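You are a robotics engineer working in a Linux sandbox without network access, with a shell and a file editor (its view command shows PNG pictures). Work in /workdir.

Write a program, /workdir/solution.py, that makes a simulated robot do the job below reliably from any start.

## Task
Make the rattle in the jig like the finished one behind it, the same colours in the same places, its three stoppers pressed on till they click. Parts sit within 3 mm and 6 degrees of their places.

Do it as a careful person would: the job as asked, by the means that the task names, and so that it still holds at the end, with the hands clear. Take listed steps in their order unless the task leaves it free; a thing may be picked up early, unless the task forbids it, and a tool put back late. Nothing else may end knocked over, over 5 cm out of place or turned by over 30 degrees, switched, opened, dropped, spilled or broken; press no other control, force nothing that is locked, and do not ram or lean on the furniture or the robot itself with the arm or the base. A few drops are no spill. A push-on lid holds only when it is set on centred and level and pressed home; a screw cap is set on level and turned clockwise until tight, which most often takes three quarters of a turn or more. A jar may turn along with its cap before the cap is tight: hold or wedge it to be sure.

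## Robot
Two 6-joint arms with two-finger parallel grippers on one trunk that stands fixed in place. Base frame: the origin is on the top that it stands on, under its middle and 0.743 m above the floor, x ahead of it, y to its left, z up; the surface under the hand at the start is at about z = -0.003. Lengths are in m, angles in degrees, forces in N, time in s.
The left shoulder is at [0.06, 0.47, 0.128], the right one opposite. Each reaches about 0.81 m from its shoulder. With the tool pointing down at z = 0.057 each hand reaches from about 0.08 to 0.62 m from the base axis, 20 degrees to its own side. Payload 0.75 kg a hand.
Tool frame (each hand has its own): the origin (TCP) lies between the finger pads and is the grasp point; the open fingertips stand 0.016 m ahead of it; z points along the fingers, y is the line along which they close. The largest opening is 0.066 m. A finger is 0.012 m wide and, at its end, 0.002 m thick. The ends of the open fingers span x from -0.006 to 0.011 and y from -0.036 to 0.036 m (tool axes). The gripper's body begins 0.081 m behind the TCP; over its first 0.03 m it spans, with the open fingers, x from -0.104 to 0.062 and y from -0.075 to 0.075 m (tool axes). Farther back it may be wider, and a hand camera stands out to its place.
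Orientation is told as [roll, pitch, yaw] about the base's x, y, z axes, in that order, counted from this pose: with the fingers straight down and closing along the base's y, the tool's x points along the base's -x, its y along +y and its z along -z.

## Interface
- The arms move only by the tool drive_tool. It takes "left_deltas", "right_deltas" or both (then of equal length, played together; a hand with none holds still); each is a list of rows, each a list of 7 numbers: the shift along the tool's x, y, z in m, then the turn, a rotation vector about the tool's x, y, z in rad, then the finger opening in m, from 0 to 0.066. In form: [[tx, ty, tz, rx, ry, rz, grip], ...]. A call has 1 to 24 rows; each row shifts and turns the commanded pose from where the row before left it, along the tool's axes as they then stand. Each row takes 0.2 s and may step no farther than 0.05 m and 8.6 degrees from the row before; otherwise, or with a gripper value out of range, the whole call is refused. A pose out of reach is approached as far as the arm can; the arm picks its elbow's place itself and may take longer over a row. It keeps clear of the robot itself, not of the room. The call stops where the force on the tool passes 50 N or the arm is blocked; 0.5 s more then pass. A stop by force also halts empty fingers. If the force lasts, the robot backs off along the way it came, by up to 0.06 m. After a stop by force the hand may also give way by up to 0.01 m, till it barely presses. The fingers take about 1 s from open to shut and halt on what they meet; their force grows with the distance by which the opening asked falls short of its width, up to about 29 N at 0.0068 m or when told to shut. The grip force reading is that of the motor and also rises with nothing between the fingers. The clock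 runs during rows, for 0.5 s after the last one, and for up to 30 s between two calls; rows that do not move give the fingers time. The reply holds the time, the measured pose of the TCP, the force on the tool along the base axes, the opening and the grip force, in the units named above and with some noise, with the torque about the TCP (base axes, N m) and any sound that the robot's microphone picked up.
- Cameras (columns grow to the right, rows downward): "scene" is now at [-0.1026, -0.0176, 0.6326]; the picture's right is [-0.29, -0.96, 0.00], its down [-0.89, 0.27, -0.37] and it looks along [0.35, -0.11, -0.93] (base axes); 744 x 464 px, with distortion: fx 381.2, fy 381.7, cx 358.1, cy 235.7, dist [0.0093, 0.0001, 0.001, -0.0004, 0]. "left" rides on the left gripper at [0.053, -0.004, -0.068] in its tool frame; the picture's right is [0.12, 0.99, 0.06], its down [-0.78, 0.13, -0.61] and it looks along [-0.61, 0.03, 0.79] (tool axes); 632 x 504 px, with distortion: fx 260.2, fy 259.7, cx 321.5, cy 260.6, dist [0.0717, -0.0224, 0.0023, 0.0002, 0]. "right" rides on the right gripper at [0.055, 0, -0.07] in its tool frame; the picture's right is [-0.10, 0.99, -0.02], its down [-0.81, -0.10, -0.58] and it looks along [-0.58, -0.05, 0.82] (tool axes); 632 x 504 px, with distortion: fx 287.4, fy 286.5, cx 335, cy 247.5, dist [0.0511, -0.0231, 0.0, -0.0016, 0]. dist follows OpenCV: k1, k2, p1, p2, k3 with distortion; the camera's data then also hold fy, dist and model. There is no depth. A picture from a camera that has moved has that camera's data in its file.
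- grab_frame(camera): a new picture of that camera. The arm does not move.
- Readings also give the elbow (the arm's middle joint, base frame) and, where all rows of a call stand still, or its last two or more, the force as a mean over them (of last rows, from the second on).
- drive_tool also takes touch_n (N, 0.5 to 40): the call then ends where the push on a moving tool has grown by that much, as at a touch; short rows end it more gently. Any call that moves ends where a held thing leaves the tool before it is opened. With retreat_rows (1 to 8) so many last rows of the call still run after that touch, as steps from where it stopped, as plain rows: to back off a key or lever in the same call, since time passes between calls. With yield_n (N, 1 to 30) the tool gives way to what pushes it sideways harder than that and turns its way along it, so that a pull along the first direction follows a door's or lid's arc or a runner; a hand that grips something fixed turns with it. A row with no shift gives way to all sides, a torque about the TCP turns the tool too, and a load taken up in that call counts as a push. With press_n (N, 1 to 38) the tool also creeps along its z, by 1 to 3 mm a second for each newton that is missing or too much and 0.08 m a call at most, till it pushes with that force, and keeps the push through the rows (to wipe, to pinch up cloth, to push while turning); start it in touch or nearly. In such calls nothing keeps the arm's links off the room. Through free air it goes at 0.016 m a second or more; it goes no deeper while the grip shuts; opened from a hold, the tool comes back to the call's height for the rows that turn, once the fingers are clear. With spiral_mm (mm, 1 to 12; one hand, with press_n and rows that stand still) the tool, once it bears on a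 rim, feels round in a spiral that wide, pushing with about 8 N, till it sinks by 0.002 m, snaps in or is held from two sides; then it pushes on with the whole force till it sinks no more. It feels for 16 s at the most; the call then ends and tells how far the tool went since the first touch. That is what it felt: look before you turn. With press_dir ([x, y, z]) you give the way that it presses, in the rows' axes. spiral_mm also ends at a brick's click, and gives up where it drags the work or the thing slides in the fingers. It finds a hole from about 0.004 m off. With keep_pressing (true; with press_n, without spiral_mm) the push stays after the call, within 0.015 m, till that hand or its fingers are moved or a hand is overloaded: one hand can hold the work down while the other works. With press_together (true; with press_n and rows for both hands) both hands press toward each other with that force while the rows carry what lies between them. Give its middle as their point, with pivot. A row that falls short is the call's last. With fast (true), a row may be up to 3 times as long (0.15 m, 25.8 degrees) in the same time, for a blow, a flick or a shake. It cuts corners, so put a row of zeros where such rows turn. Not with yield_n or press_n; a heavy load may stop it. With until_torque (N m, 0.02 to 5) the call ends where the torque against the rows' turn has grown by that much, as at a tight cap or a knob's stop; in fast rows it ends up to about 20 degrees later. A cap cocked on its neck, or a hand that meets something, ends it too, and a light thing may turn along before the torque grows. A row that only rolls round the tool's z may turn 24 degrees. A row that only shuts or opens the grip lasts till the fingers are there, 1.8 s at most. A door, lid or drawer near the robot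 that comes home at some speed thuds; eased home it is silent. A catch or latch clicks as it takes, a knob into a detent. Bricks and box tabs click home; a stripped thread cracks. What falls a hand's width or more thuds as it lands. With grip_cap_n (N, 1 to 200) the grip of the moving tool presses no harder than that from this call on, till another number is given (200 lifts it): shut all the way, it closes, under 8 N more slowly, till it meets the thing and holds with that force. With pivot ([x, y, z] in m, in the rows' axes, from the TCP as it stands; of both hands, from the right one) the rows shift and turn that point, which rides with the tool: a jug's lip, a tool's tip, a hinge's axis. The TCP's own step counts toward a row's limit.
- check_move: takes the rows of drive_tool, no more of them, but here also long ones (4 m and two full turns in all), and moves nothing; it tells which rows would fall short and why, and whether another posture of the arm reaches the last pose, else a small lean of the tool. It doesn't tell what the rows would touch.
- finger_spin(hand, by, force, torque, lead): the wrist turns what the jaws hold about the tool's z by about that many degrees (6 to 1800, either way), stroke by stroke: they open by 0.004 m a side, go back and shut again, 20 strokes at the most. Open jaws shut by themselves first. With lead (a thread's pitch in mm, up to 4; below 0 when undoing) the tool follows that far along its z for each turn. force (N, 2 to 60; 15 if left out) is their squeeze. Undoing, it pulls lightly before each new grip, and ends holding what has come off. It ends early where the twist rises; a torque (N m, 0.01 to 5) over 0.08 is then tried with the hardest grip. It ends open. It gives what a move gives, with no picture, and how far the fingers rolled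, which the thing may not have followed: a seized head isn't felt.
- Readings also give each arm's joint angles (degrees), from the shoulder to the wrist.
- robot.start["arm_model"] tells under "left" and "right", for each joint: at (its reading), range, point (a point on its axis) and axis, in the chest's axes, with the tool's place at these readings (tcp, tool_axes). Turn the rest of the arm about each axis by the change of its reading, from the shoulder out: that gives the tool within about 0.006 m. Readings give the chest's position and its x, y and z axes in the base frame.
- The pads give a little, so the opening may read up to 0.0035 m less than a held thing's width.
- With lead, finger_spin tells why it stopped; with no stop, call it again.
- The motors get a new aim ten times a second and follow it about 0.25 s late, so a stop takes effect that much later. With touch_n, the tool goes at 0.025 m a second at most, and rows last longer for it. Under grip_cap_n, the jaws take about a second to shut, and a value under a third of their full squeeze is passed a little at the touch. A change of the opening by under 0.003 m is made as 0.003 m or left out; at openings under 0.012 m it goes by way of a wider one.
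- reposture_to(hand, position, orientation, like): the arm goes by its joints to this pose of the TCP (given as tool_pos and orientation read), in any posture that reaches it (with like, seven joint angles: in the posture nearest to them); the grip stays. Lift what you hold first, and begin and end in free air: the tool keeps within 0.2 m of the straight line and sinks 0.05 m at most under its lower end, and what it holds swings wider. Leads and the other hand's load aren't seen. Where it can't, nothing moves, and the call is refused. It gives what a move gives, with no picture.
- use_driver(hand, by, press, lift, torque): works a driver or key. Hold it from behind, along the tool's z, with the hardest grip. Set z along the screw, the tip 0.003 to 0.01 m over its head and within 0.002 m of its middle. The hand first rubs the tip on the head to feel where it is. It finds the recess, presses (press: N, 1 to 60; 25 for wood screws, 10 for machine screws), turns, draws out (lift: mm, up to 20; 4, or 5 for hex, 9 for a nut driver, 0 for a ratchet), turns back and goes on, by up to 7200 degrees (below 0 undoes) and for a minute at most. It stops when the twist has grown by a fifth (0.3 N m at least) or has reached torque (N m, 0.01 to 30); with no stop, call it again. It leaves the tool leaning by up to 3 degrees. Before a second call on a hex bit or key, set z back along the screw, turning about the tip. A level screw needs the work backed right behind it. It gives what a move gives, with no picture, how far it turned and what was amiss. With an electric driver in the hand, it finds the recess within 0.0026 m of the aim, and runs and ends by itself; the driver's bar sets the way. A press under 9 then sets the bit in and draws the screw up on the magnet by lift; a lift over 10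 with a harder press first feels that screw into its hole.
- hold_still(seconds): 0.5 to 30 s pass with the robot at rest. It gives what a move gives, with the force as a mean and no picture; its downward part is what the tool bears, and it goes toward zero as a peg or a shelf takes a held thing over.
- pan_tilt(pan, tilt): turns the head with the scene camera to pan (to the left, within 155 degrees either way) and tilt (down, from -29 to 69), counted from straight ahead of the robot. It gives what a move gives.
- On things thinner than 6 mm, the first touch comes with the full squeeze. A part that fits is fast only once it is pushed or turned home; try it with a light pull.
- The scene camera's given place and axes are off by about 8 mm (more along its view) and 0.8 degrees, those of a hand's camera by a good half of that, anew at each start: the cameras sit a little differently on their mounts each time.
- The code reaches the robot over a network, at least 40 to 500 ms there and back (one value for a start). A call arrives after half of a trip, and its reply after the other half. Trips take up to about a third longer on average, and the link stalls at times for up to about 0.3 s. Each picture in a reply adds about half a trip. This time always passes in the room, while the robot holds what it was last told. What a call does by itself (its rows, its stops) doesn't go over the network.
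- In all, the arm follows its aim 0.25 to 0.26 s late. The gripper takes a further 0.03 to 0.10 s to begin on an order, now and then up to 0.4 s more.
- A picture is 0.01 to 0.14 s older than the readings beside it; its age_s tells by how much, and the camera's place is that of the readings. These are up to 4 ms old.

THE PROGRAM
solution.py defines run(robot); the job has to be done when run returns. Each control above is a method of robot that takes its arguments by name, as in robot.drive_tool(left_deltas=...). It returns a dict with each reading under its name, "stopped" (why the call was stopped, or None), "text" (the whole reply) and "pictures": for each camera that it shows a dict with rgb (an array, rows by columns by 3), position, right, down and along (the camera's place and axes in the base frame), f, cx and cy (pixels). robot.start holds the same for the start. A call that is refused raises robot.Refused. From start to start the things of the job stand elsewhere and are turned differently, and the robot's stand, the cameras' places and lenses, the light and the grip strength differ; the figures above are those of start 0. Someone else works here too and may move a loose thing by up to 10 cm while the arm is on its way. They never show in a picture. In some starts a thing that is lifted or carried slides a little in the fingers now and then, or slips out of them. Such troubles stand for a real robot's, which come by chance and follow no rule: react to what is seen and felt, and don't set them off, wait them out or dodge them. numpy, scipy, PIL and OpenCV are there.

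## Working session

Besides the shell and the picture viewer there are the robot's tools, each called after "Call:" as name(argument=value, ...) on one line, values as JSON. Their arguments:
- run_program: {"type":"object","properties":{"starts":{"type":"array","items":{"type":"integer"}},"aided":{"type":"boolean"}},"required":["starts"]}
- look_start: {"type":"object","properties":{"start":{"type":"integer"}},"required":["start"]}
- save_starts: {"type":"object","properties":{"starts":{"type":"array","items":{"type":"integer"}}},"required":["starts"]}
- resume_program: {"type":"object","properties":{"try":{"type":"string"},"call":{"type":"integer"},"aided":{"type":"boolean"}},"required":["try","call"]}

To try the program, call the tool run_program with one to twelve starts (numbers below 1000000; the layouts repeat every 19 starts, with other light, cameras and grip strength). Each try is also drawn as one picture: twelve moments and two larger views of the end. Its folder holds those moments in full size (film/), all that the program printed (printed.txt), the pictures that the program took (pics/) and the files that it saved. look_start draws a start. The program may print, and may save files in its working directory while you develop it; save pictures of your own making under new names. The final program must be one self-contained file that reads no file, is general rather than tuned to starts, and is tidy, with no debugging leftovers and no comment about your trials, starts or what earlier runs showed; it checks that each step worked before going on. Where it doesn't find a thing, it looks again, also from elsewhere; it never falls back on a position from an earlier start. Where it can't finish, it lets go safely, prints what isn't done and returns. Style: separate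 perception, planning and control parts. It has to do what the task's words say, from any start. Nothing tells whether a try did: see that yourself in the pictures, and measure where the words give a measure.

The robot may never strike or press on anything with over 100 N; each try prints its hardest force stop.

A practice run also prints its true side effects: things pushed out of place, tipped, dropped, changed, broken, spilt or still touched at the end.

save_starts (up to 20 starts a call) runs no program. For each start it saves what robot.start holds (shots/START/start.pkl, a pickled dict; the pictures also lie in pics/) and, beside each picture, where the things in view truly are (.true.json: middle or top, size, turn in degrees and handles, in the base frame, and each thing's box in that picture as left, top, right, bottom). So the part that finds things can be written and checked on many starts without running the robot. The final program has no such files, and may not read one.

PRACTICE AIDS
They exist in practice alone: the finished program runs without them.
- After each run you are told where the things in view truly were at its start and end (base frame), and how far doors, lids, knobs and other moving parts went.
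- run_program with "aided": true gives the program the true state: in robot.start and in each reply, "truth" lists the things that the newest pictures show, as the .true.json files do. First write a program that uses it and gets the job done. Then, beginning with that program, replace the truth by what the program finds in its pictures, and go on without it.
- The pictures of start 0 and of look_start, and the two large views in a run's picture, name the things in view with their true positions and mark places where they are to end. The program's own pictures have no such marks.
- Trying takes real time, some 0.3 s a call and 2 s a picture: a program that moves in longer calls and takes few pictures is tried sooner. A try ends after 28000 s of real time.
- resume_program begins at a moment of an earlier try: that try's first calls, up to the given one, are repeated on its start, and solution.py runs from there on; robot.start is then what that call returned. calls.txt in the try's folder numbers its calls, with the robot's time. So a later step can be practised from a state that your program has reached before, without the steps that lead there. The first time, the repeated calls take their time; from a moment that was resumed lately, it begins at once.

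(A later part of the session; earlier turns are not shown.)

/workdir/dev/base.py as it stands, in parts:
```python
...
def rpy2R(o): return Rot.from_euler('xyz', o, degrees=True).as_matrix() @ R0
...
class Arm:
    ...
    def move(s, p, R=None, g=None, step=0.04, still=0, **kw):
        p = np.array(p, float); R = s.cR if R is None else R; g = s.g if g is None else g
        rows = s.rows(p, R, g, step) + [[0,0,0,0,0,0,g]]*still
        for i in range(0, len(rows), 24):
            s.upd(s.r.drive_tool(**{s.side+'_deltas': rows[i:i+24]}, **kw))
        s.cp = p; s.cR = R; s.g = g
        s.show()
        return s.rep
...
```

```bash
cd /workdir/runs/003_start0 && ls . pics film; cut -c1-260 printed.txt | grep -v -E '^(left|right)_|^chest'; head -12 calls.txt | cut -c1-200
```

```text
.:
calls.txt
film
film.png
pics
printed.txt
solution.py

film:
00_0s.png
01_6s.png
02_11s.png
03_17s.png
04_22s.png
05_28s.png
06_33s.png
07_38s.png
08_44s.png
09_49s.png
10_50s.png
11_51s.png

pics:
000_left.json
000_left.png
000_right.json
000_right.png
000_scene.json
000_scene.png
003_right.json
003_right.png
007_right.json
007_right.png
010_right.json
010_right.png
014_right.json
014_right.png
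016_left.json
016_left.png
018_left.json
018_left.png
064_scene.json
064_scene.png
dict_keys(['stopped', 'text', 'clock', 'left_tool_pos', 'left_orientation', 'left_ft_force', 'left_ft_torque', 'left_opening', 'left_finger_force', 'left_joint angles', 'left_elbow', 'right_tool_pos', 'right_orientation', 'right_ft_force', 'right_ft_torque', '
[{'name': 'red bottle top', 'centre': [0.127, 0.276, 0.021], 'size': [0.032, 0.031, 0.007], 'yaw': 94.0, 'tilt': 0, 'foot_top_z': [0.018, 0.025]}, {'name': 'white bead', 'centre': [0.169, -0.35, 0.005], 'size': [0.017, 0.017, 0.016], 'yaw': 107.0, 'tilt': 0, '
['Refused', '_answer', '_n', 'start']
right t 2.6 cmd [ 0.35 -0.12  0.19] err mm [-0.7 -2.5 -2.3] deg [-0.7 -0.  -0.1] F [-5.2, -8.3, -1.9] open 0.0659 None
1.8360896110534668 dict_keys(['stopped', 'text', 'clock', 'left_tool_pos', 'left_orientation', 'left_ft_force', 'left_ft_torque', 'left_opening', 'left_finger_force', 'left_joint angles', 'left_elbow', 'right_tool_pos', 'right_orientation', 'right_ft_force', '
right joints allow a turn about the tool's z of: [110.0, -230.0]
head pan, tilt: [-17.1, 68.6] dict_keys([])
right t 3.8 cmd [ 0.4  -0.11  0.13] err mm [-2.3  1.3  2.5] deg [-0.3 -0.1  0.2] F [0.1, 1.6, 4.6] open 0.0659 None
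0.8457214832305908 dict_keys(['stopped', 'text', 'taken', 'truth', 'pictures']) taken [{'name': 'red bottle top', 'centre': [0.127, 0.276, 0.021], 'size': [0.032, 0.031, 0.007], 'yaw': 94.0, 'tilt': 0, 'foot_top_z': [0.018, 0.025]}, {'name': 'white bead', 'cen
right t 5.6 cmd [ 0.25 -0.12  0.15] err mm [  5.1   2.1 -12.2] deg [-1.9 -0.4 -0.1] F [7.4, 12.5, -0.9] open 0.0659 None
right t 6.7 cmd [ 0.235 -0.13   0.085] err mm [ 4.2 -0.2 -2.3] deg [-1.1 -0.4  0.2] F [4.1, 5.4, 2.5] open 0.0659 None
[{'name': 'red bottle top', 'centre': [0.127, 0.276, 0.021], 'size': [0.032, 0.031, 0.007], 'yaw': 94.0, 'tilt': 0, 'foot_top_z': [0.018, 0.025]}, {'name': 'white bead', 'centre': [0.169, -0.35, 0.005], 'size': [0.017, 0.017, 0.016], 'yaw': 107.0, 'tilt': 0, '
right t 8.5 cmd [ 0.26  -0.337  0.085] err mm [-16.4 137.2  28.6] deg [ 7.  -3.   1.3] F [-6.5, -6.5, -2.8] open 0.0659 stopped in row 5 (right hand): the force on the tool passed its limit at 56 N (the readings are from after the stop); the commanded pose is 
right t 9.4 cmd [ 0.26  -0.337  0.05 ] err mm [-16.  157.5  43.8] deg [ 9.9 -3.8  1.6] F [-1.8, 13.2, 14.5] open 0.0659 None
right t 10.9 cmd [ 0.318 -0.485  0.06 ] err mm [-63.8 292.3  47.4] deg [14.1 -5.3  2.8] F [-5.1, -6.6, -0.8] open 0.0659 stopped in row 3 (right hand): the force on the tool passed its limit at 52 N (the readings are from after the stop); the commanded pose is
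right t 11.8 cmd [ 0.318 -0.485  0.035] err mm [-59.6 305.8  59.4] deg [15.7 -6.2  2.9] F [0.8, 6.2, 12.5] open 0.0659 None
left t 14.3 cmd [0.142 0.214 0.12 ] err mm [ 3.4 -0.2  4.5] deg [-0.4 -0.4  0.3] F [1.5, -2.1, 7.5] open 0.0659 None
left t 15.7 cmd [0.142 0.214 0.055] err mm [ 2.9 -1.8  5.1] deg [-0.6 -0.8 -0. ] F [1.4, -1.8, 6.0] open 0.0659 None
left t 16.9 cmd [0.143 0.214 0.055] err mm [ 1.6 -1.3  3.2] deg [-0.5 -0.7 -0. ] F [-0.1, -1.4, 7.1] open 0.0659 None
left t 17.8 cmd [0.144 0.214 0.055] err mm [ 1.  -1.1  2.9] deg [-0.4 -0.7  0.1] F [-0.7, 1.1, 5.0] open 0.0659 None
left t 18.7 cmd [0.145 0.214 0.055] err mm [ 0.7 -1.1  3. ] deg [-0.4 -0.7  0.1] F [-1.3, 0.4, 4.7] open 0.0659 None
left t 19.6 cmd [0.146 0.214 0.055] err mm [ 0.8 -0.5  2.3] deg [-0.3 -0.7  0.1] F [-1.2, 1.1, 4.9] open 0.0659 None
left t 20.5 cmd [0.147 0.214 0.055] err mm [ 0.5 -0.4  1.5] deg [-0.2 -0.7  0.1] F [-2.7, 2.6, 3.2] open 0.0659 None
left t 21.4 cmd [0.146 0.214 0.055] err mm [ 1.6 -0.3  1.3] deg [-0.2 -0.6  0.1] F [-1.0, 3.0, 3.6] open 0.0659 None
left t 22.3 cmd [0.145 0.214 0.055] err mm [ 2.5 -0.3  1.3] deg [-0.2 -0.6  0.1] F [1.0, 1.7, 4.8] open 0.0659 None
left t 23.2 cmd [0.144 0.214 0.055] err mm [ 2.7 -0.5  1.4] deg [-0.2 -0.6  0.1] F [1.4, -0.6, 4.8] open 0.0659 None
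left t 24.1 cmd [0.143 0.214 0.055] err mm [ 2.7 -0.6  1.4] deg [-0.2 -0.6  0.1] F [0.9, -0.5, 4.8] open 0.0659 None
left t 24.9 cmd [0.142 0.214 0.055] err mm [ 2.9 -0.9  1.5] deg [-0.2 -0.6  0.1] F [1.8, -2.2, 3.5] open 0.0659 None
left t 25.8 cmd [0.141 0.214 0.055] err mm [ 3.1 -1.1  1.1] deg [-0.1 -0.6  0.1] F [1.6, -4.3, 4.5] open 0.0659 None
left t 26.8 cmd [0.14  0.214 0.055] err mm [ 3.8 -1.2  1. ] deg [-0.1 -0.6  0.1] F [2.4, -4.3, 2.3] open 0.0659 None
left t 27.7 cmd [0.14  0.215 0.055] err mm [ 3.8 -2.2  1. ] deg [-0.1 -0.6  0.1] F [2.8, -3.7, 3.0] open 0.0659 None
left t 28.6 cmd [0.14  0.216 0.055] err mm [ 2.9 -1.9  0.3] deg [ 0.1 -0.6  0.1] F [2.3, -6.4, 3.0] open 0.0659 None
left t 29.5 cmd [0.14  0.217 0.055] err mm [ 2.7 -2.1 -0.3] deg [ 0.2 -0.5  0.1] F [3.3, -8.5, 1.8] open 0.0659 None
left t 30.4 cmd [0.14  0.218 0.055] err mm [ 2.  -1.2 -1.7] deg [ 0.5 -0.4  0.1] F [2.3, -10.2, 0.6] open 0.0659 None
left t 31.3 cmd [0.14  0.219 0.055] err mm [ 2.  -2.1 -1.8] deg [ 0.5 -0.4  0.1] F [2.2, -9.4, 1.4] open 0.0659 None
left t 32.2 cmd [0.14  0.218 0.055] err mm [ 2.  -1.1 -1.8] deg [ 0.5 -0.4  0.1] F [2.0, -10.4, 0.9] open 0.0659 None
left t 33.1 cmd [0.14  0.217 0.055] err mm [ 2.1 -0.3 -1.8] deg [ 0.4 -0.5  0.1] F [3.4, -6.5, 1.6] open 0.0659 None
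left t 34.0 cmd [0.14  0.216 0.055] err mm [ 1.6  0.5 -1.8] deg [ 0.4 -0.5  0.1] F [1.6, -3.1, 1.0] open 0.0659 None
left t 34.9 cmd [0.14  0.215 0.055] err mm [ 1.2  1.6 -1.8] deg [ 0.4 -0.5  0.1] F [-0.2, 1.6, -0.4] open 0.0659 None
left t 35.8 cmd [0.14  0.214 0.055] err mm [ 1.1  2.5 -1.7] deg [ 0.4 -0.5  0.1] F [-1.0, 7.7, -0.7] open 0.0659 None
left t 36.7 cmd [0.14  0.213 0.055] err mm [ 1.1  3.5 -1.7] deg [ 0.4 -0.5  0.1] F [-0.8, 8.3, -0.4] open 0.0659 None
left t 37.6 cmd [0.14  0.212 0.055] err mm [ 1.1  3.4 -0.9] deg [ 0.3 -0.5  0.1] F [-3.0, 11.9, -0.6] open 0.0659 None
left t 38.5 cmd [0.14  0.212 0.056] err mm [ 1.2  3.1 -1.7] deg [ 0.2 -0.5  0.1] F [-3.0, 11.1, -1.7] open 0.0659 None
left t 39.4 cmd [0.14  0.212 0.057] err mm [ 1.3  2.3 -2. ] deg [ 0.2 -0.5  0.1] F [-2.9, 8.5, -4.7] open 0.0659 None
left t 40.3 cmd [0.14  0.212 0.058] err mm [ 1.2  2.7 -2.7] deg [ 0.3 -0.5  0.1] F [-2.6, 8.1, -4.5] open 0.0659 None
left t 41.2 cmd [0.14  0.212 0.059] err mm [ 1.4  2.3 -3.3] deg [ 0.3 -0.5  0.1] F [-1.1, 9.4, -4.2] open 0.0659 None
left t 42.1 cmd [0.14  0.212 0.06 ] err mm [ 1.5  2.3 -3.8] deg [ 0.4 -0.5  0.1] F [-1.1, 8.2, -5.2] open 0.0659 None
left t 43.0 cmd [0.14  0.212 0.061] err mm [ 1.3  2.8 -4.8] deg [ 0.6 -0.4  0.1] F [-1.0, 6.5, -6.1] open 0.0659 None
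left t 43.8 cmd [0.14  0.212 0.062] err mm [ 1.3  2.8 -5. ] deg [ 0.7 -0.4  0.1] F [-0.4, 5.3, -7.2] open 0.0659 None
left t 44.7 cmd [0.14  0.212 0.061] err mm [ 1.3  2.8 -4. ] deg [ 0.7 -0.4  0.1] F [-1.0, 5.2, -4.7] open 0.0659 None
left t 45.6 cmd [0.14  0.212 0.06 ] err mm [ 1.3  2.8 -3. ] deg [ 0.7 -0.4  0.1] F [-1.1, 4.4, -2.1] open 0.0659 None
left t 46.6 cmd [0.14  0.212 0.059] err mm [ 1.4  2.5 -2. ] deg [ 0.6 -0.4  0.1] F [0.2, 3.9, -0.4] open 0.0659 None
left t 47.5 cmd [0.14  0.212 0.058] err mm [ 1.7  1.7 -0.9] deg [ 0.4 -0.5  0.1] F [-0.9, 4.8, 0.6] open 0.0659 None
left t 48.4 cmd [0.14  0.212 0.057] err mm [1.5 0.8 0.2] deg [ 0.2 -0.5  0.1] F [0.8, 2.3, 2.1] open 0.0659 None
left t 49.3 cmd [0.14  0.212 0.056] err mm [1.8 0.2 1.1] deg [ 0.  -0.6  0.1] F [1.3, 2.1, 3.3] open 0.0659 None
left t 50.1 cmd [0.14  0.212 0.055] err mm [ 1.9 -0.4  2.3] deg [-0.2 -0.6  0.1] F [-0.4, 0.3, 4.9] open 0.0659 None
{'stopped': None, 'text': 'left hand would fall short: row 2 (row 2: the arm is stretched; short by 0.183 m and 0.0 degrees; no clear posture reaches the last pose from here)', 'left hand would fall short': 'row 2 (row 2: the arm is stretched; short by 0.183 m
1 2.6 s drive_tool
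2 3.8 s drive_tool
3 4.0 s grab_frame
4 5.6 s drive_tool
5 6.7 s drive_tool
6 6.8 s grab_frame
7 8.5 s drive_tool
8 9.4 s drive_tool
9 9.6 s grab_frame
10 10.9 s drive_tool
11 11.8 s drive_tool
12 12.0 s grab_frame
```

View /workdir/runs/003_start0/film.png

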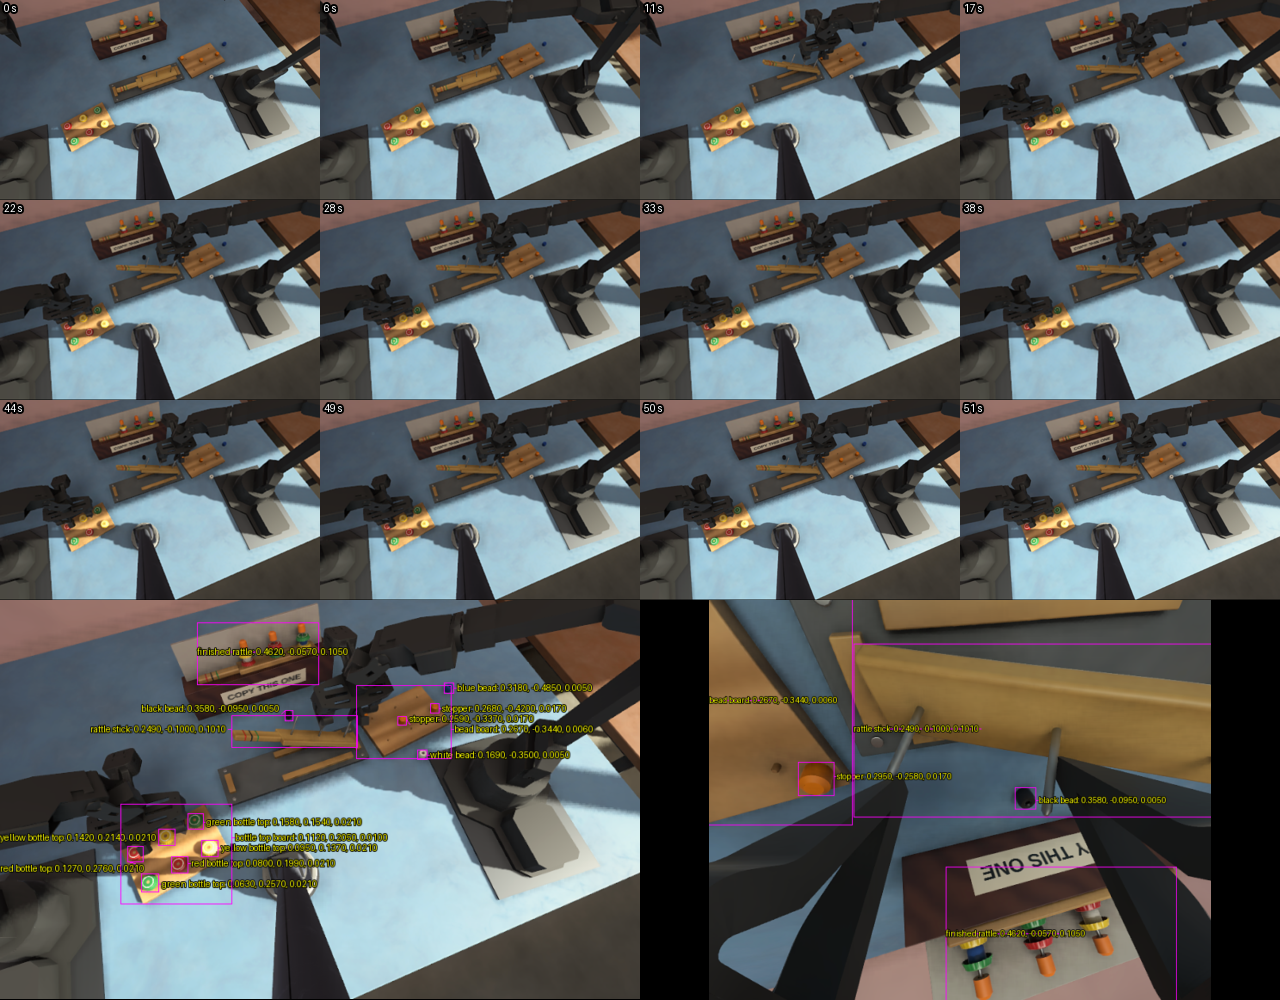

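```bash
cd /workdir && cat > dev/mont.py <<'EOF'
import sys, cv2, numpy as np
def mont(ims, cols):
    h=max(i.shape[0] for i in ims); w=max(i.shape[1] for i in ims)
    ims=[cv2.copyMakeBorder(i,0,h-i.shape[0],0,w-i.shape[1],cv2.BORDER_CONSTANT) for i in ims]
    while len(ims)%cols: ims.append(ims[0]*0)
    return np.vstack([np.hstack(ims[k:k+cols]) for k in range(0,len(ims),cols)])
if __name__=='__main__':
    # mont.py cols file[:x0,y0,x1,y1[:scale]] ...
    cols=int(sys.argv[1]); ims=[]
    for a in sys.argv[2:]:
        p=a.split(':'); im=cv2.imread(p[0])
        if len(p)>1 and p[1]:
            x0,y0,x1,y1=map(int,p[1].split(',')); im=im[y0:y1,x0:x1]
        if len(p)>2: im=cv2.resize(im,None,fx=float(p[2]),fy=float(p[2]),interpolation=cv2.INTER_CUBIC if float(p[2])>1 else cv2.INTER_AREA)
        ims.append(im)
    cv2.imwrite('/workdir/dev/v.png',mont(ims,cols))
EOF
P=runs/003_start0/pics; python3 dev/mont.py 2 $P/003_right.png $P/007_right.png $P/016_left.png $P/018_left.png; grep -o "stopped in row 5.*" runs/003_start0/printed.txt
```

```text
stopped in row 5 (right hand): the force on the tool passed its limit at 56 N (the readings are from after the stop); the commanded pose is now the measured one
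```

View /workdir/dev/v.png

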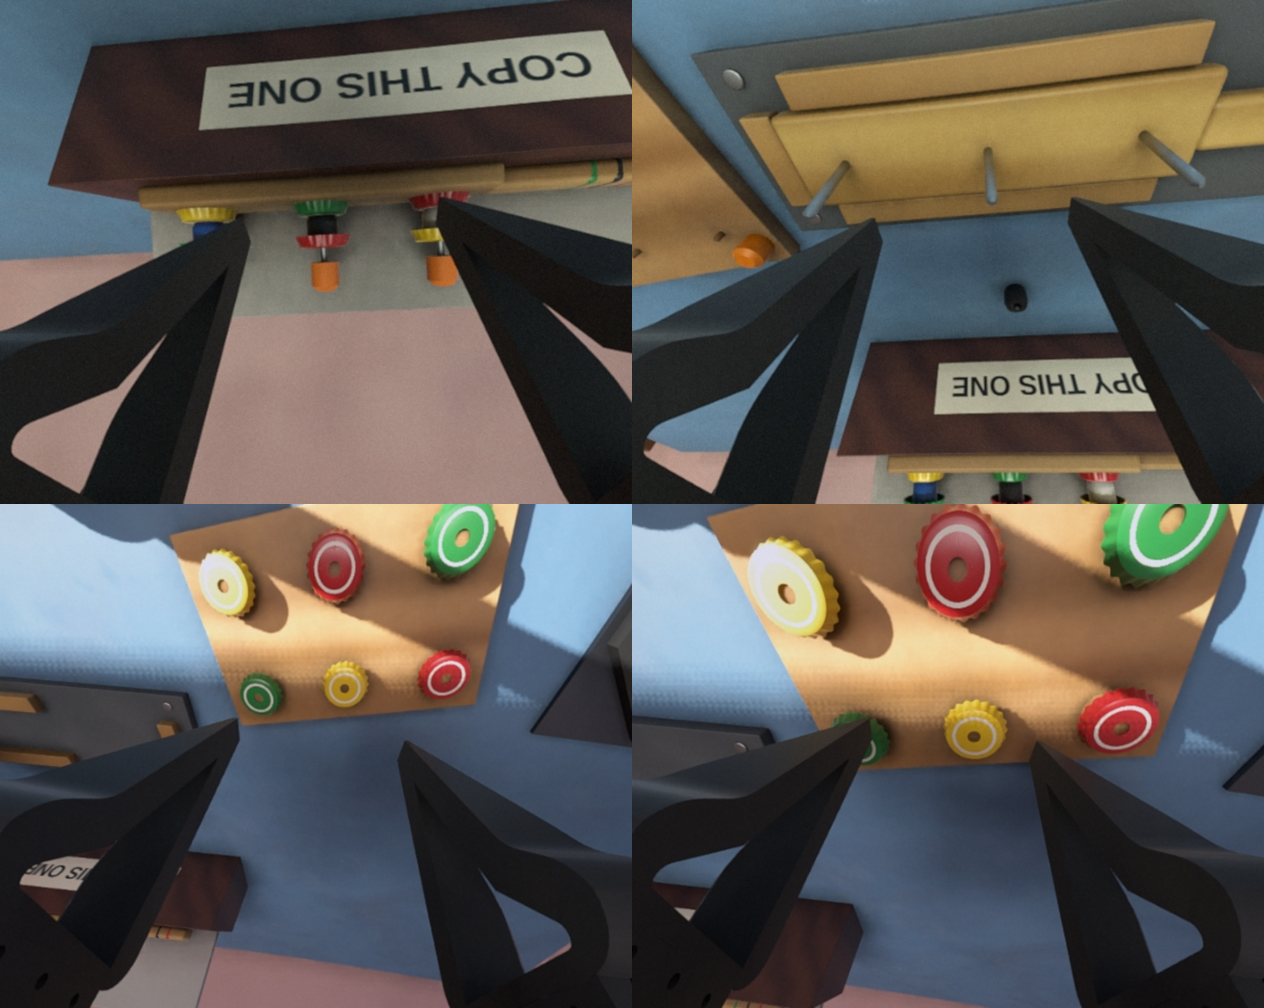

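```bash
cd /workdir && cat dev/base.py > solution.py; cat >> solution.py <<'EOF'
def run(robot):
    L = Arm(robot,'left'); A = Arm(robot,'right')
    g = lambda c='right': robot.grab_frame(camera=c)
    A.move([0.32,-0.17,0.20], rpy2R([0,0,0]))
    A.move([0.33,-0.17,0.12], rpy2R([0,-45,0])); g()
    A.move([0.28,-0.2,0.14], rpy2R([0,0,0]))
    A.move([0.22,-0.282,0.12], rpy2R([0,0,0]))
    A.move([0.22,-0.282,0.045], rpy2R([0,0,0])); g()
    A.move([0.22,-0.282,0.10], rpy2R([0,0,0]))
    A.move([0.328,-0.301,0.10], rpy2R([0,0,0]))
    A.move([0.328,-0.301,0.045], rpy2R([0,0,0])); g()
    A.move([0.328,-0.301,0.10], rpy2R([0,0,0]))
    A.move([0.385,-0.374,0.10], rpy2R([0,0,0]))
    A.move([0.39,-0.374,0.03], rpy2R([0,0,0])); g()
    A.move([0.39,-0.374,0.2], rpy2R([0,0,0]))
    for o in (0.04,0.03,0.015,0.0):
        A.move(A.cp,g=o,still=2); g()
    L.move([0.22,0.197,0.12], rpy2R([0,0,0]))
    L.move([0.22,0.197,0.05], rpy2R([0,0,0])); g('left')
    L.move([0.22,0.197,0.12], rpy2R([0,0,0]))
    L.move([0.22,0.10,0.14], rpy2R([0,0,-90]))
    L.move([0.21,-0.06,0.13], rpy2R([0,0,-90])); g('left')
    L.move([0.3,0.2,0.2], rpy2R([0,0,0]))
EOF
```

```text
(no output)
```

Call:
run_program(starts=[1])

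```text
start 1: the program ran to its end; ended at 35 s after 32 calls; force stops 0; side effects: none; picture: runs/004_start1/film.png
truly, at the start (base frame, m): red bottle top middle [0.156, 0.203, 0.019], turned 99.0 degrees; white bead middle [0.22, -0.282, 0.003], turned -26.0 degrees; yellow bottle top middle [0.224, 0.255, 0.019], turned -94.0 degrees; green bottle top middle [0.212, 0.134, 0.019], turned 96.0 degrees; black bead middle [0.286, -0.151, 0.003], turned -165.0 degrees; red bottle top middle [0.149, 0.141, 0.019], turned -99.0 degrees; yellow bottle top middle [0.16, 0.262, 0.019], turned 83.0 degrees; blue bead middle [0.385, -0.374, 0.003], turned 17.0 degrees; green bottle top middle [0.219, 0.197, 0.019], turned 89.0 degrees; stopper middle [0.328, -0.301, 0.014], turned 105.0 degrees; stopper middle [0.373, -0.452, 0.003], turned 50.0 degrees; stopper middle [0.214, -0.551, 0.003], turned -74.0 degrees; finished rattle middle [0.439, -0.118, 0.104], turned -94.0 degrees; rattle stick middle [0.209, -0.104, 0.031], turned -94.0 degrees; bottle top board middle [0.187, 0.199, 0.007], turned -96.0 degrees; bead board middle [0.311, -0.358, 0.004], turned -84.0 degrees
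truly, at the end (base frame, m): red bottle top middle [0.156, 0.203, 0.019], turned 99.0 degrees; white bead middle [0.22, -0.282, 0.003], turned -26.0 degrees; yellow bottle top middle [0.224, 0.255, 0.019], turned -94.0 degrees; green bottle top middle [0.212, 0.134, 0.019], turned 96.0 degrees; black bead middle [0.286, -0.151, 0.003], turned -165.0 degrees; red bottle top middle [0.149, 0.141, 0.019], turned -99.0 degrees; yellow bottle top middle [0.16, 0.262, 0.019], turned 83.0 degrees; blue bead middle [0.385, -0.374, 0.003], turned 17.0 degrees; green bottle top middle [0.219, 0.197, 0.019], turned 89.0 degrees; stopper middle [0.328, -0.301, 0.014], turned 105.0 degrees; stopper middle [0.373, -0.452, 0.003], turned 50.0 degrees; stopper middle [0.214, -0.551, 0.003], turned -74.0 degrees; bead board middle [0.311, -0.358, 0.004], turned -84.0 degrees; bottle top board middle [0.187, 0.199, 0.007], turned -96.0 degrees; finished rattle middle [0.439, -0.118, 0.104], turned -94.0 degrees; rattle stick middle [0.209, -0.104, 0.031], turned -94.0 degrees
6 -0.2] F [9.3, 12.0, 5.1] open 0.066 None
right t 3.1 cmd [ 0.33 -0.17  0.12] err mm [ 2.1 -1.   7.8] deg [ 1.2 -0.1 -0.6] F [0.2, 1.7, 4.8] open 0.066 None
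right t 5.2 cmd [ 0.28 -0.2   0.14] err mm [-0.8 -1.6  0.5] deg [ 0.4 -0.8  0. ] F [-6.7, -7.1, -4.4] open 0.066 None
right t 6.4 cmd [ 0.22  -0.282  0.12 ] err mm [1.5 4.3 1.1] deg [ 0.   0.  -0.1] F [6.0, 8.0, 2.6] open 0.066 None
right t 7.4 cmd [ 0.22  -0.282  0.045] err mm [4.2 3.3 5.7] deg [ 1.1 -0.9 -0.1] F [0.3, 1.3, 5.9] open 0.066 None
right t 8.6 cmd [ 0.22  -0.282  0.1  ] err mm [ 0.4 -1.  -4.9] deg [-0.2  0.2  0. ] F [0.5, 0.0, -7.4] open 0.066 None
right t 9.9 cmd [ 0.328 -0.301  0.1  ] err mm [-0.7 -0.9  2.3] deg [ 0.8 -0.5  0. ] F [-9.7, -5.7, -3.2] open 0.066 None
right t 10.9 cmd [ 0.328 -0.301  0.045] err mm [3.4 1.6 8.4] deg [ 1.  -0.7  0. ] F [2.3, 0.2, 4.9] open 0.066 None
right t 12.1 cmd [ 0.328 -0.301  0.1  ] err mm [-1.3 -0.3 -6.3] deg [0.  0.9 0. ] F [1.0, -0.5, -7.8] open 0.066 None
right t 13.3 cmd [ 0.385 -0.374  0.1  ] err mm [-3.8  3.9  4. ] deg [ 0.9 -0.3  0. ] F [-9.9, -2.9, -2.7] open 0.066 None
right t 14.4 cmd [ 0.39  -0.374  0.03 ] err mm [4.2 6.1 7.8] deg [ 1.  -0.6 -0.1] F [2.3, 0.5, 6.2] open 0.066 None
right t 16.2 cmd [ 0.39  -0.374  0.2  ] err mm [-0.1  0.9 -8.9] deg [ 0.7  1.3 -0.1] F [0.9, 0.7, -7.3] open 0.066 None
right t 17.8 cmd [ 0.39  -0.374  0.2  ] err mm [-0.1  0.9 -7.5] deg [ 0.6  1.3 -0.1] F [1.5, -0.6, -7.8] open 0.04 None
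right t 19.4 cmd [ 0.39  -0.374  0.2  ] err mm [-0.1  0.7 -7.5] deg [ 0.6  1.3 -0.1] F [0.4, -0.8, -8.2] open 0.03 None
right t 21.0 cmd [ 0.39  -0.374  0.2  ] err mm [ 0.   0.5 -7.5] deg [ 0.5  1.3 -0.1] F [0.8, 0.7, -8.0] open 0.015 None
right t 22.6 cmd [ 0.39  -0.374  0.2  ] err mm [ 0.2  0.2 -7.6] deg [ 0.5  1.3 -0.1] F [0.3, -0.4, -6.9] open 0.0 None
left t 24.4 cmd [0.22  0.197 0.12 ] err mm [ 2.4 -1.7 -2.8] deg [0.9 0.4 0.2] F [7.4, -10.5, 0.2] open 0.066 None
left t 25.4 cmd [0.22  0.197 0.05 ] err mm [ 0.6 -0.1  5.3] deg [-0.5 -0.5  0.2] F [1.9, -0.7, 5.1] open 0.066 None
left t 26.6 cmd [0.22  0.197 0.12 ] err mm [-1.8  2.7 -9. ] deg [1.1 0.5 0.1] F [-0.5, -2.6, -8.4] open 0.066 None
left t 29.7 cmd [0.22 0.1  0.14] err mm [1.6 2.5 3.7] deg [-0.4 -0.6  0.6] F [-4.0, 12.2, -4.3] open 0.066 None
left t 31.3 cmd [ 0.21 -0.06  0.13] err mm [1.6 2.3 2.6] deg [-0.1 -0.4  0.2] F [-5.2, 22.2, -5.5] open 0.066 None
left t 34.5 cmd [0.3 0.2 0.2] err mm [ 2.2 -3.6 -5.7] deg [ 0.5  0.4 -0.3] F [7.8, -10.8, 1.3] open 0.066 None
```

```bash
cd /workdir && P=runs/004_start1/pics; F=($(ls $P/*.png | grep -v /000_)); echo ${F[@]}; python3 dev/mont.py 3 ${F[0]}:215,120,465,320:2 ${F[1]}:260,120,385,220:4 ${F[2]}:260,130,385,230:4 ${F[3]}:260,130,385,230:4 ${F[8]}:260,160,385,260:4 ${F[9]}::0.79 ${F[5]}::0.79 ${F[6]}::0.79 ${F[7]}::0.79
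```

```text
runs/004_start1/pics/003_right.png runs/004_start1/pics/008_right.png runs/004_start1/pics/013_right.png runs/004_start1/pics/017_right.png runs/004_start1/pics/021_right.png runs/004_start1/pics/023_right.png runs/004_start1/pics/025_right.png runs/004_start1/pics/028_right.png runs/004_start1/pics/031_left.png runs/004_start1/pics/036_left.png
```

View /workdir/dev/v.png

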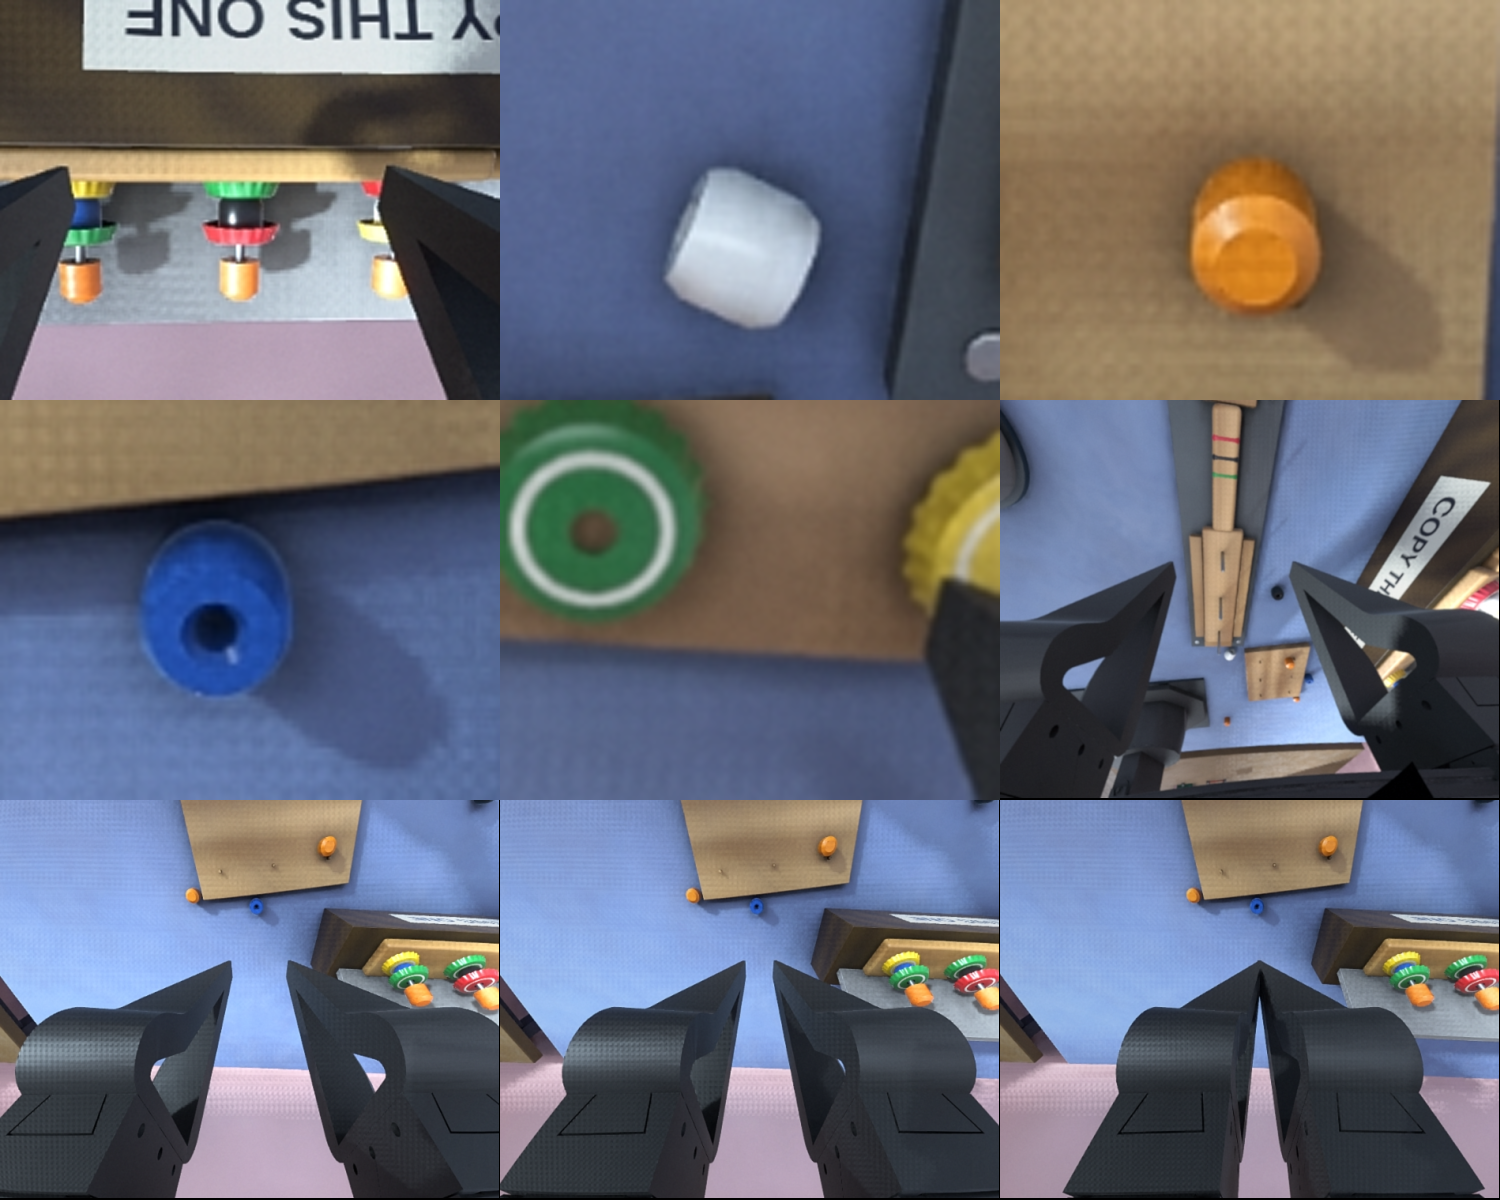

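Call:
save_starts(starts=[19,20,21,22,23,24,25,26,27,28,29,30,31,32,33,34,35,36,37])

```text
shots/19: start.pkl, pics/000_scene.true.json, pics/000_right.true.json, pics/000_left.true.json
shots/20: start.pkl, pics/000_scene.true.json, pics/000_right.true.json, pics/000_left.true.json
shots/21: start.pkl, pics/000_scene.true.json, pics/000_right.true.json, pics/000_left.true.json
shots/22: start.pkl, pics/000_scene.true.json, pics/000_right.true.json, pics/000_left.true.json
shots/23: start.pkl, pics/000_scene.true.json, pics/000_right.true.json, pics/000_left.true.json
shots/24: start.pkl, pics/000_scene.true.json, pics/000_right.true.json, pics/000_left.true.json
shots/25: start.pkl, pics/000_scene.true.json, pics/000_right.true.json, pics/000_left.true.json
shots/26: start.pkl, pics/000_scene.true.json, pics/000_right.true.json, pics/000_left.true.json
shots/27: start.pkl, pics/000_scene.true.json, pics/000_right.true.json, pics/000_left.true.json
shots/28: start.pkl, pics/000_scene.true.json, pics/000_right.true.json, pics/000_left.true.json
shots/29: start.pkl, pics/000_scene.true.json, pics/000_right.true.json, pics/000_left.true.json
shots/30: start.pkl, pics/000_scene.true.json, pics/000_right.true.json, pics/000_left.true.json
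shots/31: start.pkl, pics/000_scene.true.json, pics/000_right.true.json, pics/000_left.true.json
shots/32: start.pkl, pics/000_scene.true.json, pics/000_right.true.json, pics/000_left.true.json
shots/33: start.pkl, pics/000_scene.true.json, pics/000_right.true.json, pics/000_left.true.json
shots/34: start.pkl, pics/000_scene.true.json, pics/000_right.true.json, pics/000_left.true.json
shots/35: start.pkl, pics/000_scene.true.json, pics/000_right.true.json, pics/000_left.true.json
shots/36: start.pkl, pics/000_scene.true.json, pics/000_right.true.json, pics/000_left.true.json
shots/37: start.pkl, pics/000_scene.true.json, pics/000_right.true.json, pics/000_left.true.json
```

```bash
cd /workdir && python3 -c "
import json
for s in [0,19,1,20,6,25,10,29,16,35]:
    seen={}
    for c in ['scene','left','right']:
        d=json.load(open(f'shots/{s}/pics/000_{c}.true.json'))
        for t in d['things']:
            seen[(t['name'],tuple(t['centre']))]=t
    print(s, ' | '.join(f\"{t['name'][:9]} {t['centre'][:2]} {t['tilt']}\" for k,t in sorted(seen.items()) if not t['name'].endswith('top')))
for s in range(19,38):
    d=json.load(open(f'shots/{s}/pics/000_scene.true.json'))
    print(s,[(t['name'],t['tilt']) for t in d['things'] if t['tilt'] not in (0,20)],[t['size'][0] for t in d['things'] if t['name']=='bead board'],end='; ')
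import cv2,pickle,numpy as np,sys
sys.path.insert(0,'dev'); from mont import mont
ims=[]
for s in range(38):
    d=json.load(open(f'shots/{s}/pics/000_scene.true.json'))
    b=[t['box'] for t in d['things'] if t['name']=='finished rattle']
    if not b or s%19 not in (0,1,4,6,7,13): continue
    x0,y0,x1,y1=b[0]; im=pickle.load(open(f'shots/{s}/start.pkl','rb'))['pictures']['scene']['rgb'][max(0,y0):y1,x0:x1,::-1]
    ims.append(cv2.resize(im,None,fx=250/im.shape[1],fy=250/im.shape[1],interpolation=cv2.INTER_CUBIC)[:170])
cv2.imwrite('dev/v.png',mont(ims,4))
"
cat dev/base.py > solution.py; cat >> solution.py <<'EOF'
def run(robot):
    arms = {s: Arm(robot,s) for s in ('left','right')}
    log=[]; truth={}
    def g(A, c=None):
        rep = robot.grab_frame(camera=c or A.side)
        for t in rep['truth']: truth[(t['name'],tuple(t['centre']))]=t
        pic = dict(rep['pictures'][c or A.side]); pic['rgb']=cv2.imencode('.png',pic['rgb'])[1]
        log.append(dict(cam=c or A.side, pic=pic, rep={k:v for k,v in A.rep.items() if k not in('pictures','truth')}, cp=A.cp, cR=A.cR))
    for s,y in (('left',0.5),('right',-0.5)):
        A=arms[s]; A.move([A.cp[0],A.cp[1],0.28]); A.move([0.3,y*1.2,0.28], rpy2R([0,0,0]))
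    robot.pan_tilt(pan=0,tilt=60); g(A,'scene')
    st=[t for t in truth.values() if t['name']=='rattle stick'][0]
    yaw=st['yaw']; ax=np.array([np.cos(np.radians(yaw)),np.sin(np.radians(yaw)),0]); nr=np.array([-ax[1],ax[0],0])
    c=np.array(st['centre']); c[2]=0; c=c+0.05*ax
    A=arms['right' if ax[1]<0 else 'left']; sg=1 if A.side=='right' else -1
    y0=(yaw+180)%180-90
    A.move(c+[0,0,0.22], rpy2R([0,0,y0]), still=2); g(A)
    for a,n,z,r,p,y in [(0,0,0.15,0,0,0),(0,0,0.10,0,0,0),(0,0.03,0.11,0,0,0),(-0.06,0.02,0.12,0,0,0),(0.06,0.02,0.12,0,0,0),(0.03,0,0.12,0,0,45),(0.03,0,0.12,0,0,90),(-0.03,0,0.12,0,0,90),(0.0,0,0.12,0,0,135),(0,-0.02,0.12,0,0,180),(0.1,0,0.14,0,0,90),(0.18,0,0.14,0,0,90),(0.03,0,0.12,0,0,-45),(0.03,0,0.12,0,0,-80),(0.0,-0.03,0.11,0,-25,0),(0.0,0.03,0.12,0,20,0),(0,0,0.13,15,0,0),(0,0,0.13,-15,0,0),(0,-0.06,0.14,0,0,0),(0,0,0.10,0,0,0)]:
        A.move(c+a*ax+n*nr*sg+[0,0,z], rpy2R([r,p,y0+sg*y]), still=2, step=0.025); g(A)
    A.move(A.cp+[0,0,0.08])
    for o in (0.05,0.035,0.02,0.0):
        A.move(A.cp,g=o,still=2); g(A)
    for nm,B in (('bead board',A),('bottle top board',arms['left' if A.side=='right' else 'right'])):
        b=np.array([t for t in truth.values() if t['name']==nm][0]['centre'])
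        B.move([b[0],b[1],0.22], rpy2R([0,0,0]), g=0.066, still=2); g(B)
        B.move([b[0]+0.02,b[1],0.13], still=2); g(B)
        B.move([b[0]+0.02,b[1],0.075], still=2); g(B)
        B.move([b[0]+0.02,b[1],0.2])
    pickle.dump(dict(log=log,truth=list(truth.values()),arm_model=robot.start['arm_model']),open('log.pkl','wb'))
EOF
sed -i 's/^        s.show()$/        if s.rep["stopped"]: s.show()/' solution.py
```

```text
0 bead boar [0.267, -0.344] 0 | black bea [0.358, -0.095] 0 | blue bead [0.318, -0.485] 0 | bottle to [0.112, 0.205] 0 | finished  [0.462, -0.057] 20 | stopper [0.259, -0.337] 0 | stopper [0.268, -0.42] 0 | stopper [0.295, -0.258] 0 | white bea [0.169, -0.35] 0
19 bead boar [0.267, -0.344] 0 | black bea [0.358, -0.095] 0 | blue bead [0.318, -0.485] 0 | bottle to [0.112, 0.205] 0 | finished  [0.462, -0.057] 20 | rattle st [0.232, -0.073] 0 | stopper [0.259, -0.337] 0 | stopper [0.269, -0.42] 0 | stopper [0.295, -0.258] 0 | white bea [0.169, -0.35] 0
1 bead boar [0.311, -0.358] 0 | black bea [0.286, -0.151] 180 | blue bead [0.385, -0.374] 0 | bottle to [0.187, 0.199] 0 | finished  [0.439, -0.118] 20 | rattle st [0.209, -0.104] 0 | stopper [0.214, -0.551] 0 | stopper [0.328, -0.301] 0 | stopper [0.373, -0.452] 0 | white bea [0.22, -0.282] 90
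20 bead boar [0.311, -0.358] 0 | black bea [0.283, -0.154] 180 | blue bead [0.385, -0.374] 0 | bottle to [0.187, 0.199] 0 | finished  [0.439, -0.118] 20 | rattle st [0.209, -0.104] 0 | stopper [0.214, -0.551] 0 | stopper [0.328, -0.301] 0 | stopper [0.373, -0.452] 0 | white bea [0.225, -0.284] 90
6 bead boar [-0.018, -0.264] 0 | black bea [-0.061, -0.111] 0 | blue bead [0.16, -0.115] 0 | bottle to [0.437, 0.143] 0 | finished  [0.354, -0.146] 20 | rattle st [0.18, 0.005] 0 | stopper [-0.043, -0.315] 0 | stopper [-0.004, -0.25] 0 | stopper [0.028, -0.206] 0 | white bea [0.131, -0.196] 0
25 black bea [-0.061, -0.111] 0 | blue bead [0.16, -0.115] 0 | bottle to [0.437, 0.143] 0 | finished  [0.354, -0.146] 20 | rattle st [0.18, 0.005] 0 | stopper [-0.043, -0.315] 0 | stopper [-0.004, -0.25] 0 | stopper [0.028, -0.206] 0 | white bea [0.131, -0.196] 0
10 bead boar [0.366, 0.345] 0 | black bea [0.241, 0.243] 0 | blue bead [0.285, 0.159] 0 | bottle to [0.241, -0.269] 0 | finished  [0.112, 0.024] 20 | rattle st [0.342, 0.027] 0 | stopper [0.315, 0.298] 0 | stopper [0.345, 0.316] 0 | stopper [0.359, 0.449] 0 | white bea [0.318, 0.336] 0
29 bead boar [0.366, 0.345] 0 | black bea [0.241, 0.243] 0 | blue bead [0.285, 0.159] 0 | bottle to [0.241, -0.269] 0 | finished  [0.112, 0.024] 20 | rattle st [0.342, 0.027] 0 | stopper [0.315, 0.298] 0 | stopper [0.345, 0.316] 0 | white bea [0.318, 0.336] 0
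16 bead boar [0.226, -0.325] 0 | black bea [0.221, -0.157] 90 | blue bead [0.197, -0.427] 0 | bottle to [0.393, 0.218] 0 | finished  [0.515, -0.014] 20 | rattle st [0.285, -0.022] 0 | stopper [0.239, -0.242] 0 | stopper [0.246, -0.279] 0 | stopper [0.274, -0.356] 0 | white bea [0.408, -0.072] 0
35 bead boar [0.226, -0.325] 0 | black bea [0.23, -0.157] 90 | blue bead [0.197, -0.427] 0 | bottle to [0.393, 0.218] 0 | finished  [0.515, -0.014] 20 | rattle st [0.285, -0.022] 0 | stopper [0.239, -0.242] 0 | stopper [0.246, -0.279] 0 | stopper [0.274, -0.356] 0 | white bea [0.408, -0.072] 0
19 [] [0.182]; 20 [('white bead', 90), ('black bead', 180)] [0.174]; 21 [] [0.172]; 22 [] [0.175]; 23 [] [0.171]; 24 [] [0.179]; 25 [] []; 26 [] [0.193]; 27 [] [0.175]; 28 [] [0.167]; 29 [] [0.172]; 30 [('blue bead', 180)] [0.183]; 31 [] [0.167]; 32 [] [0.185]; 33 [] [0.184]; 34 [] [0.168]; 35 [('black bead', 90)] [0.19]; 36 [] [0.193]; 37 [('blue bead', 180)] [0.17]; 
```

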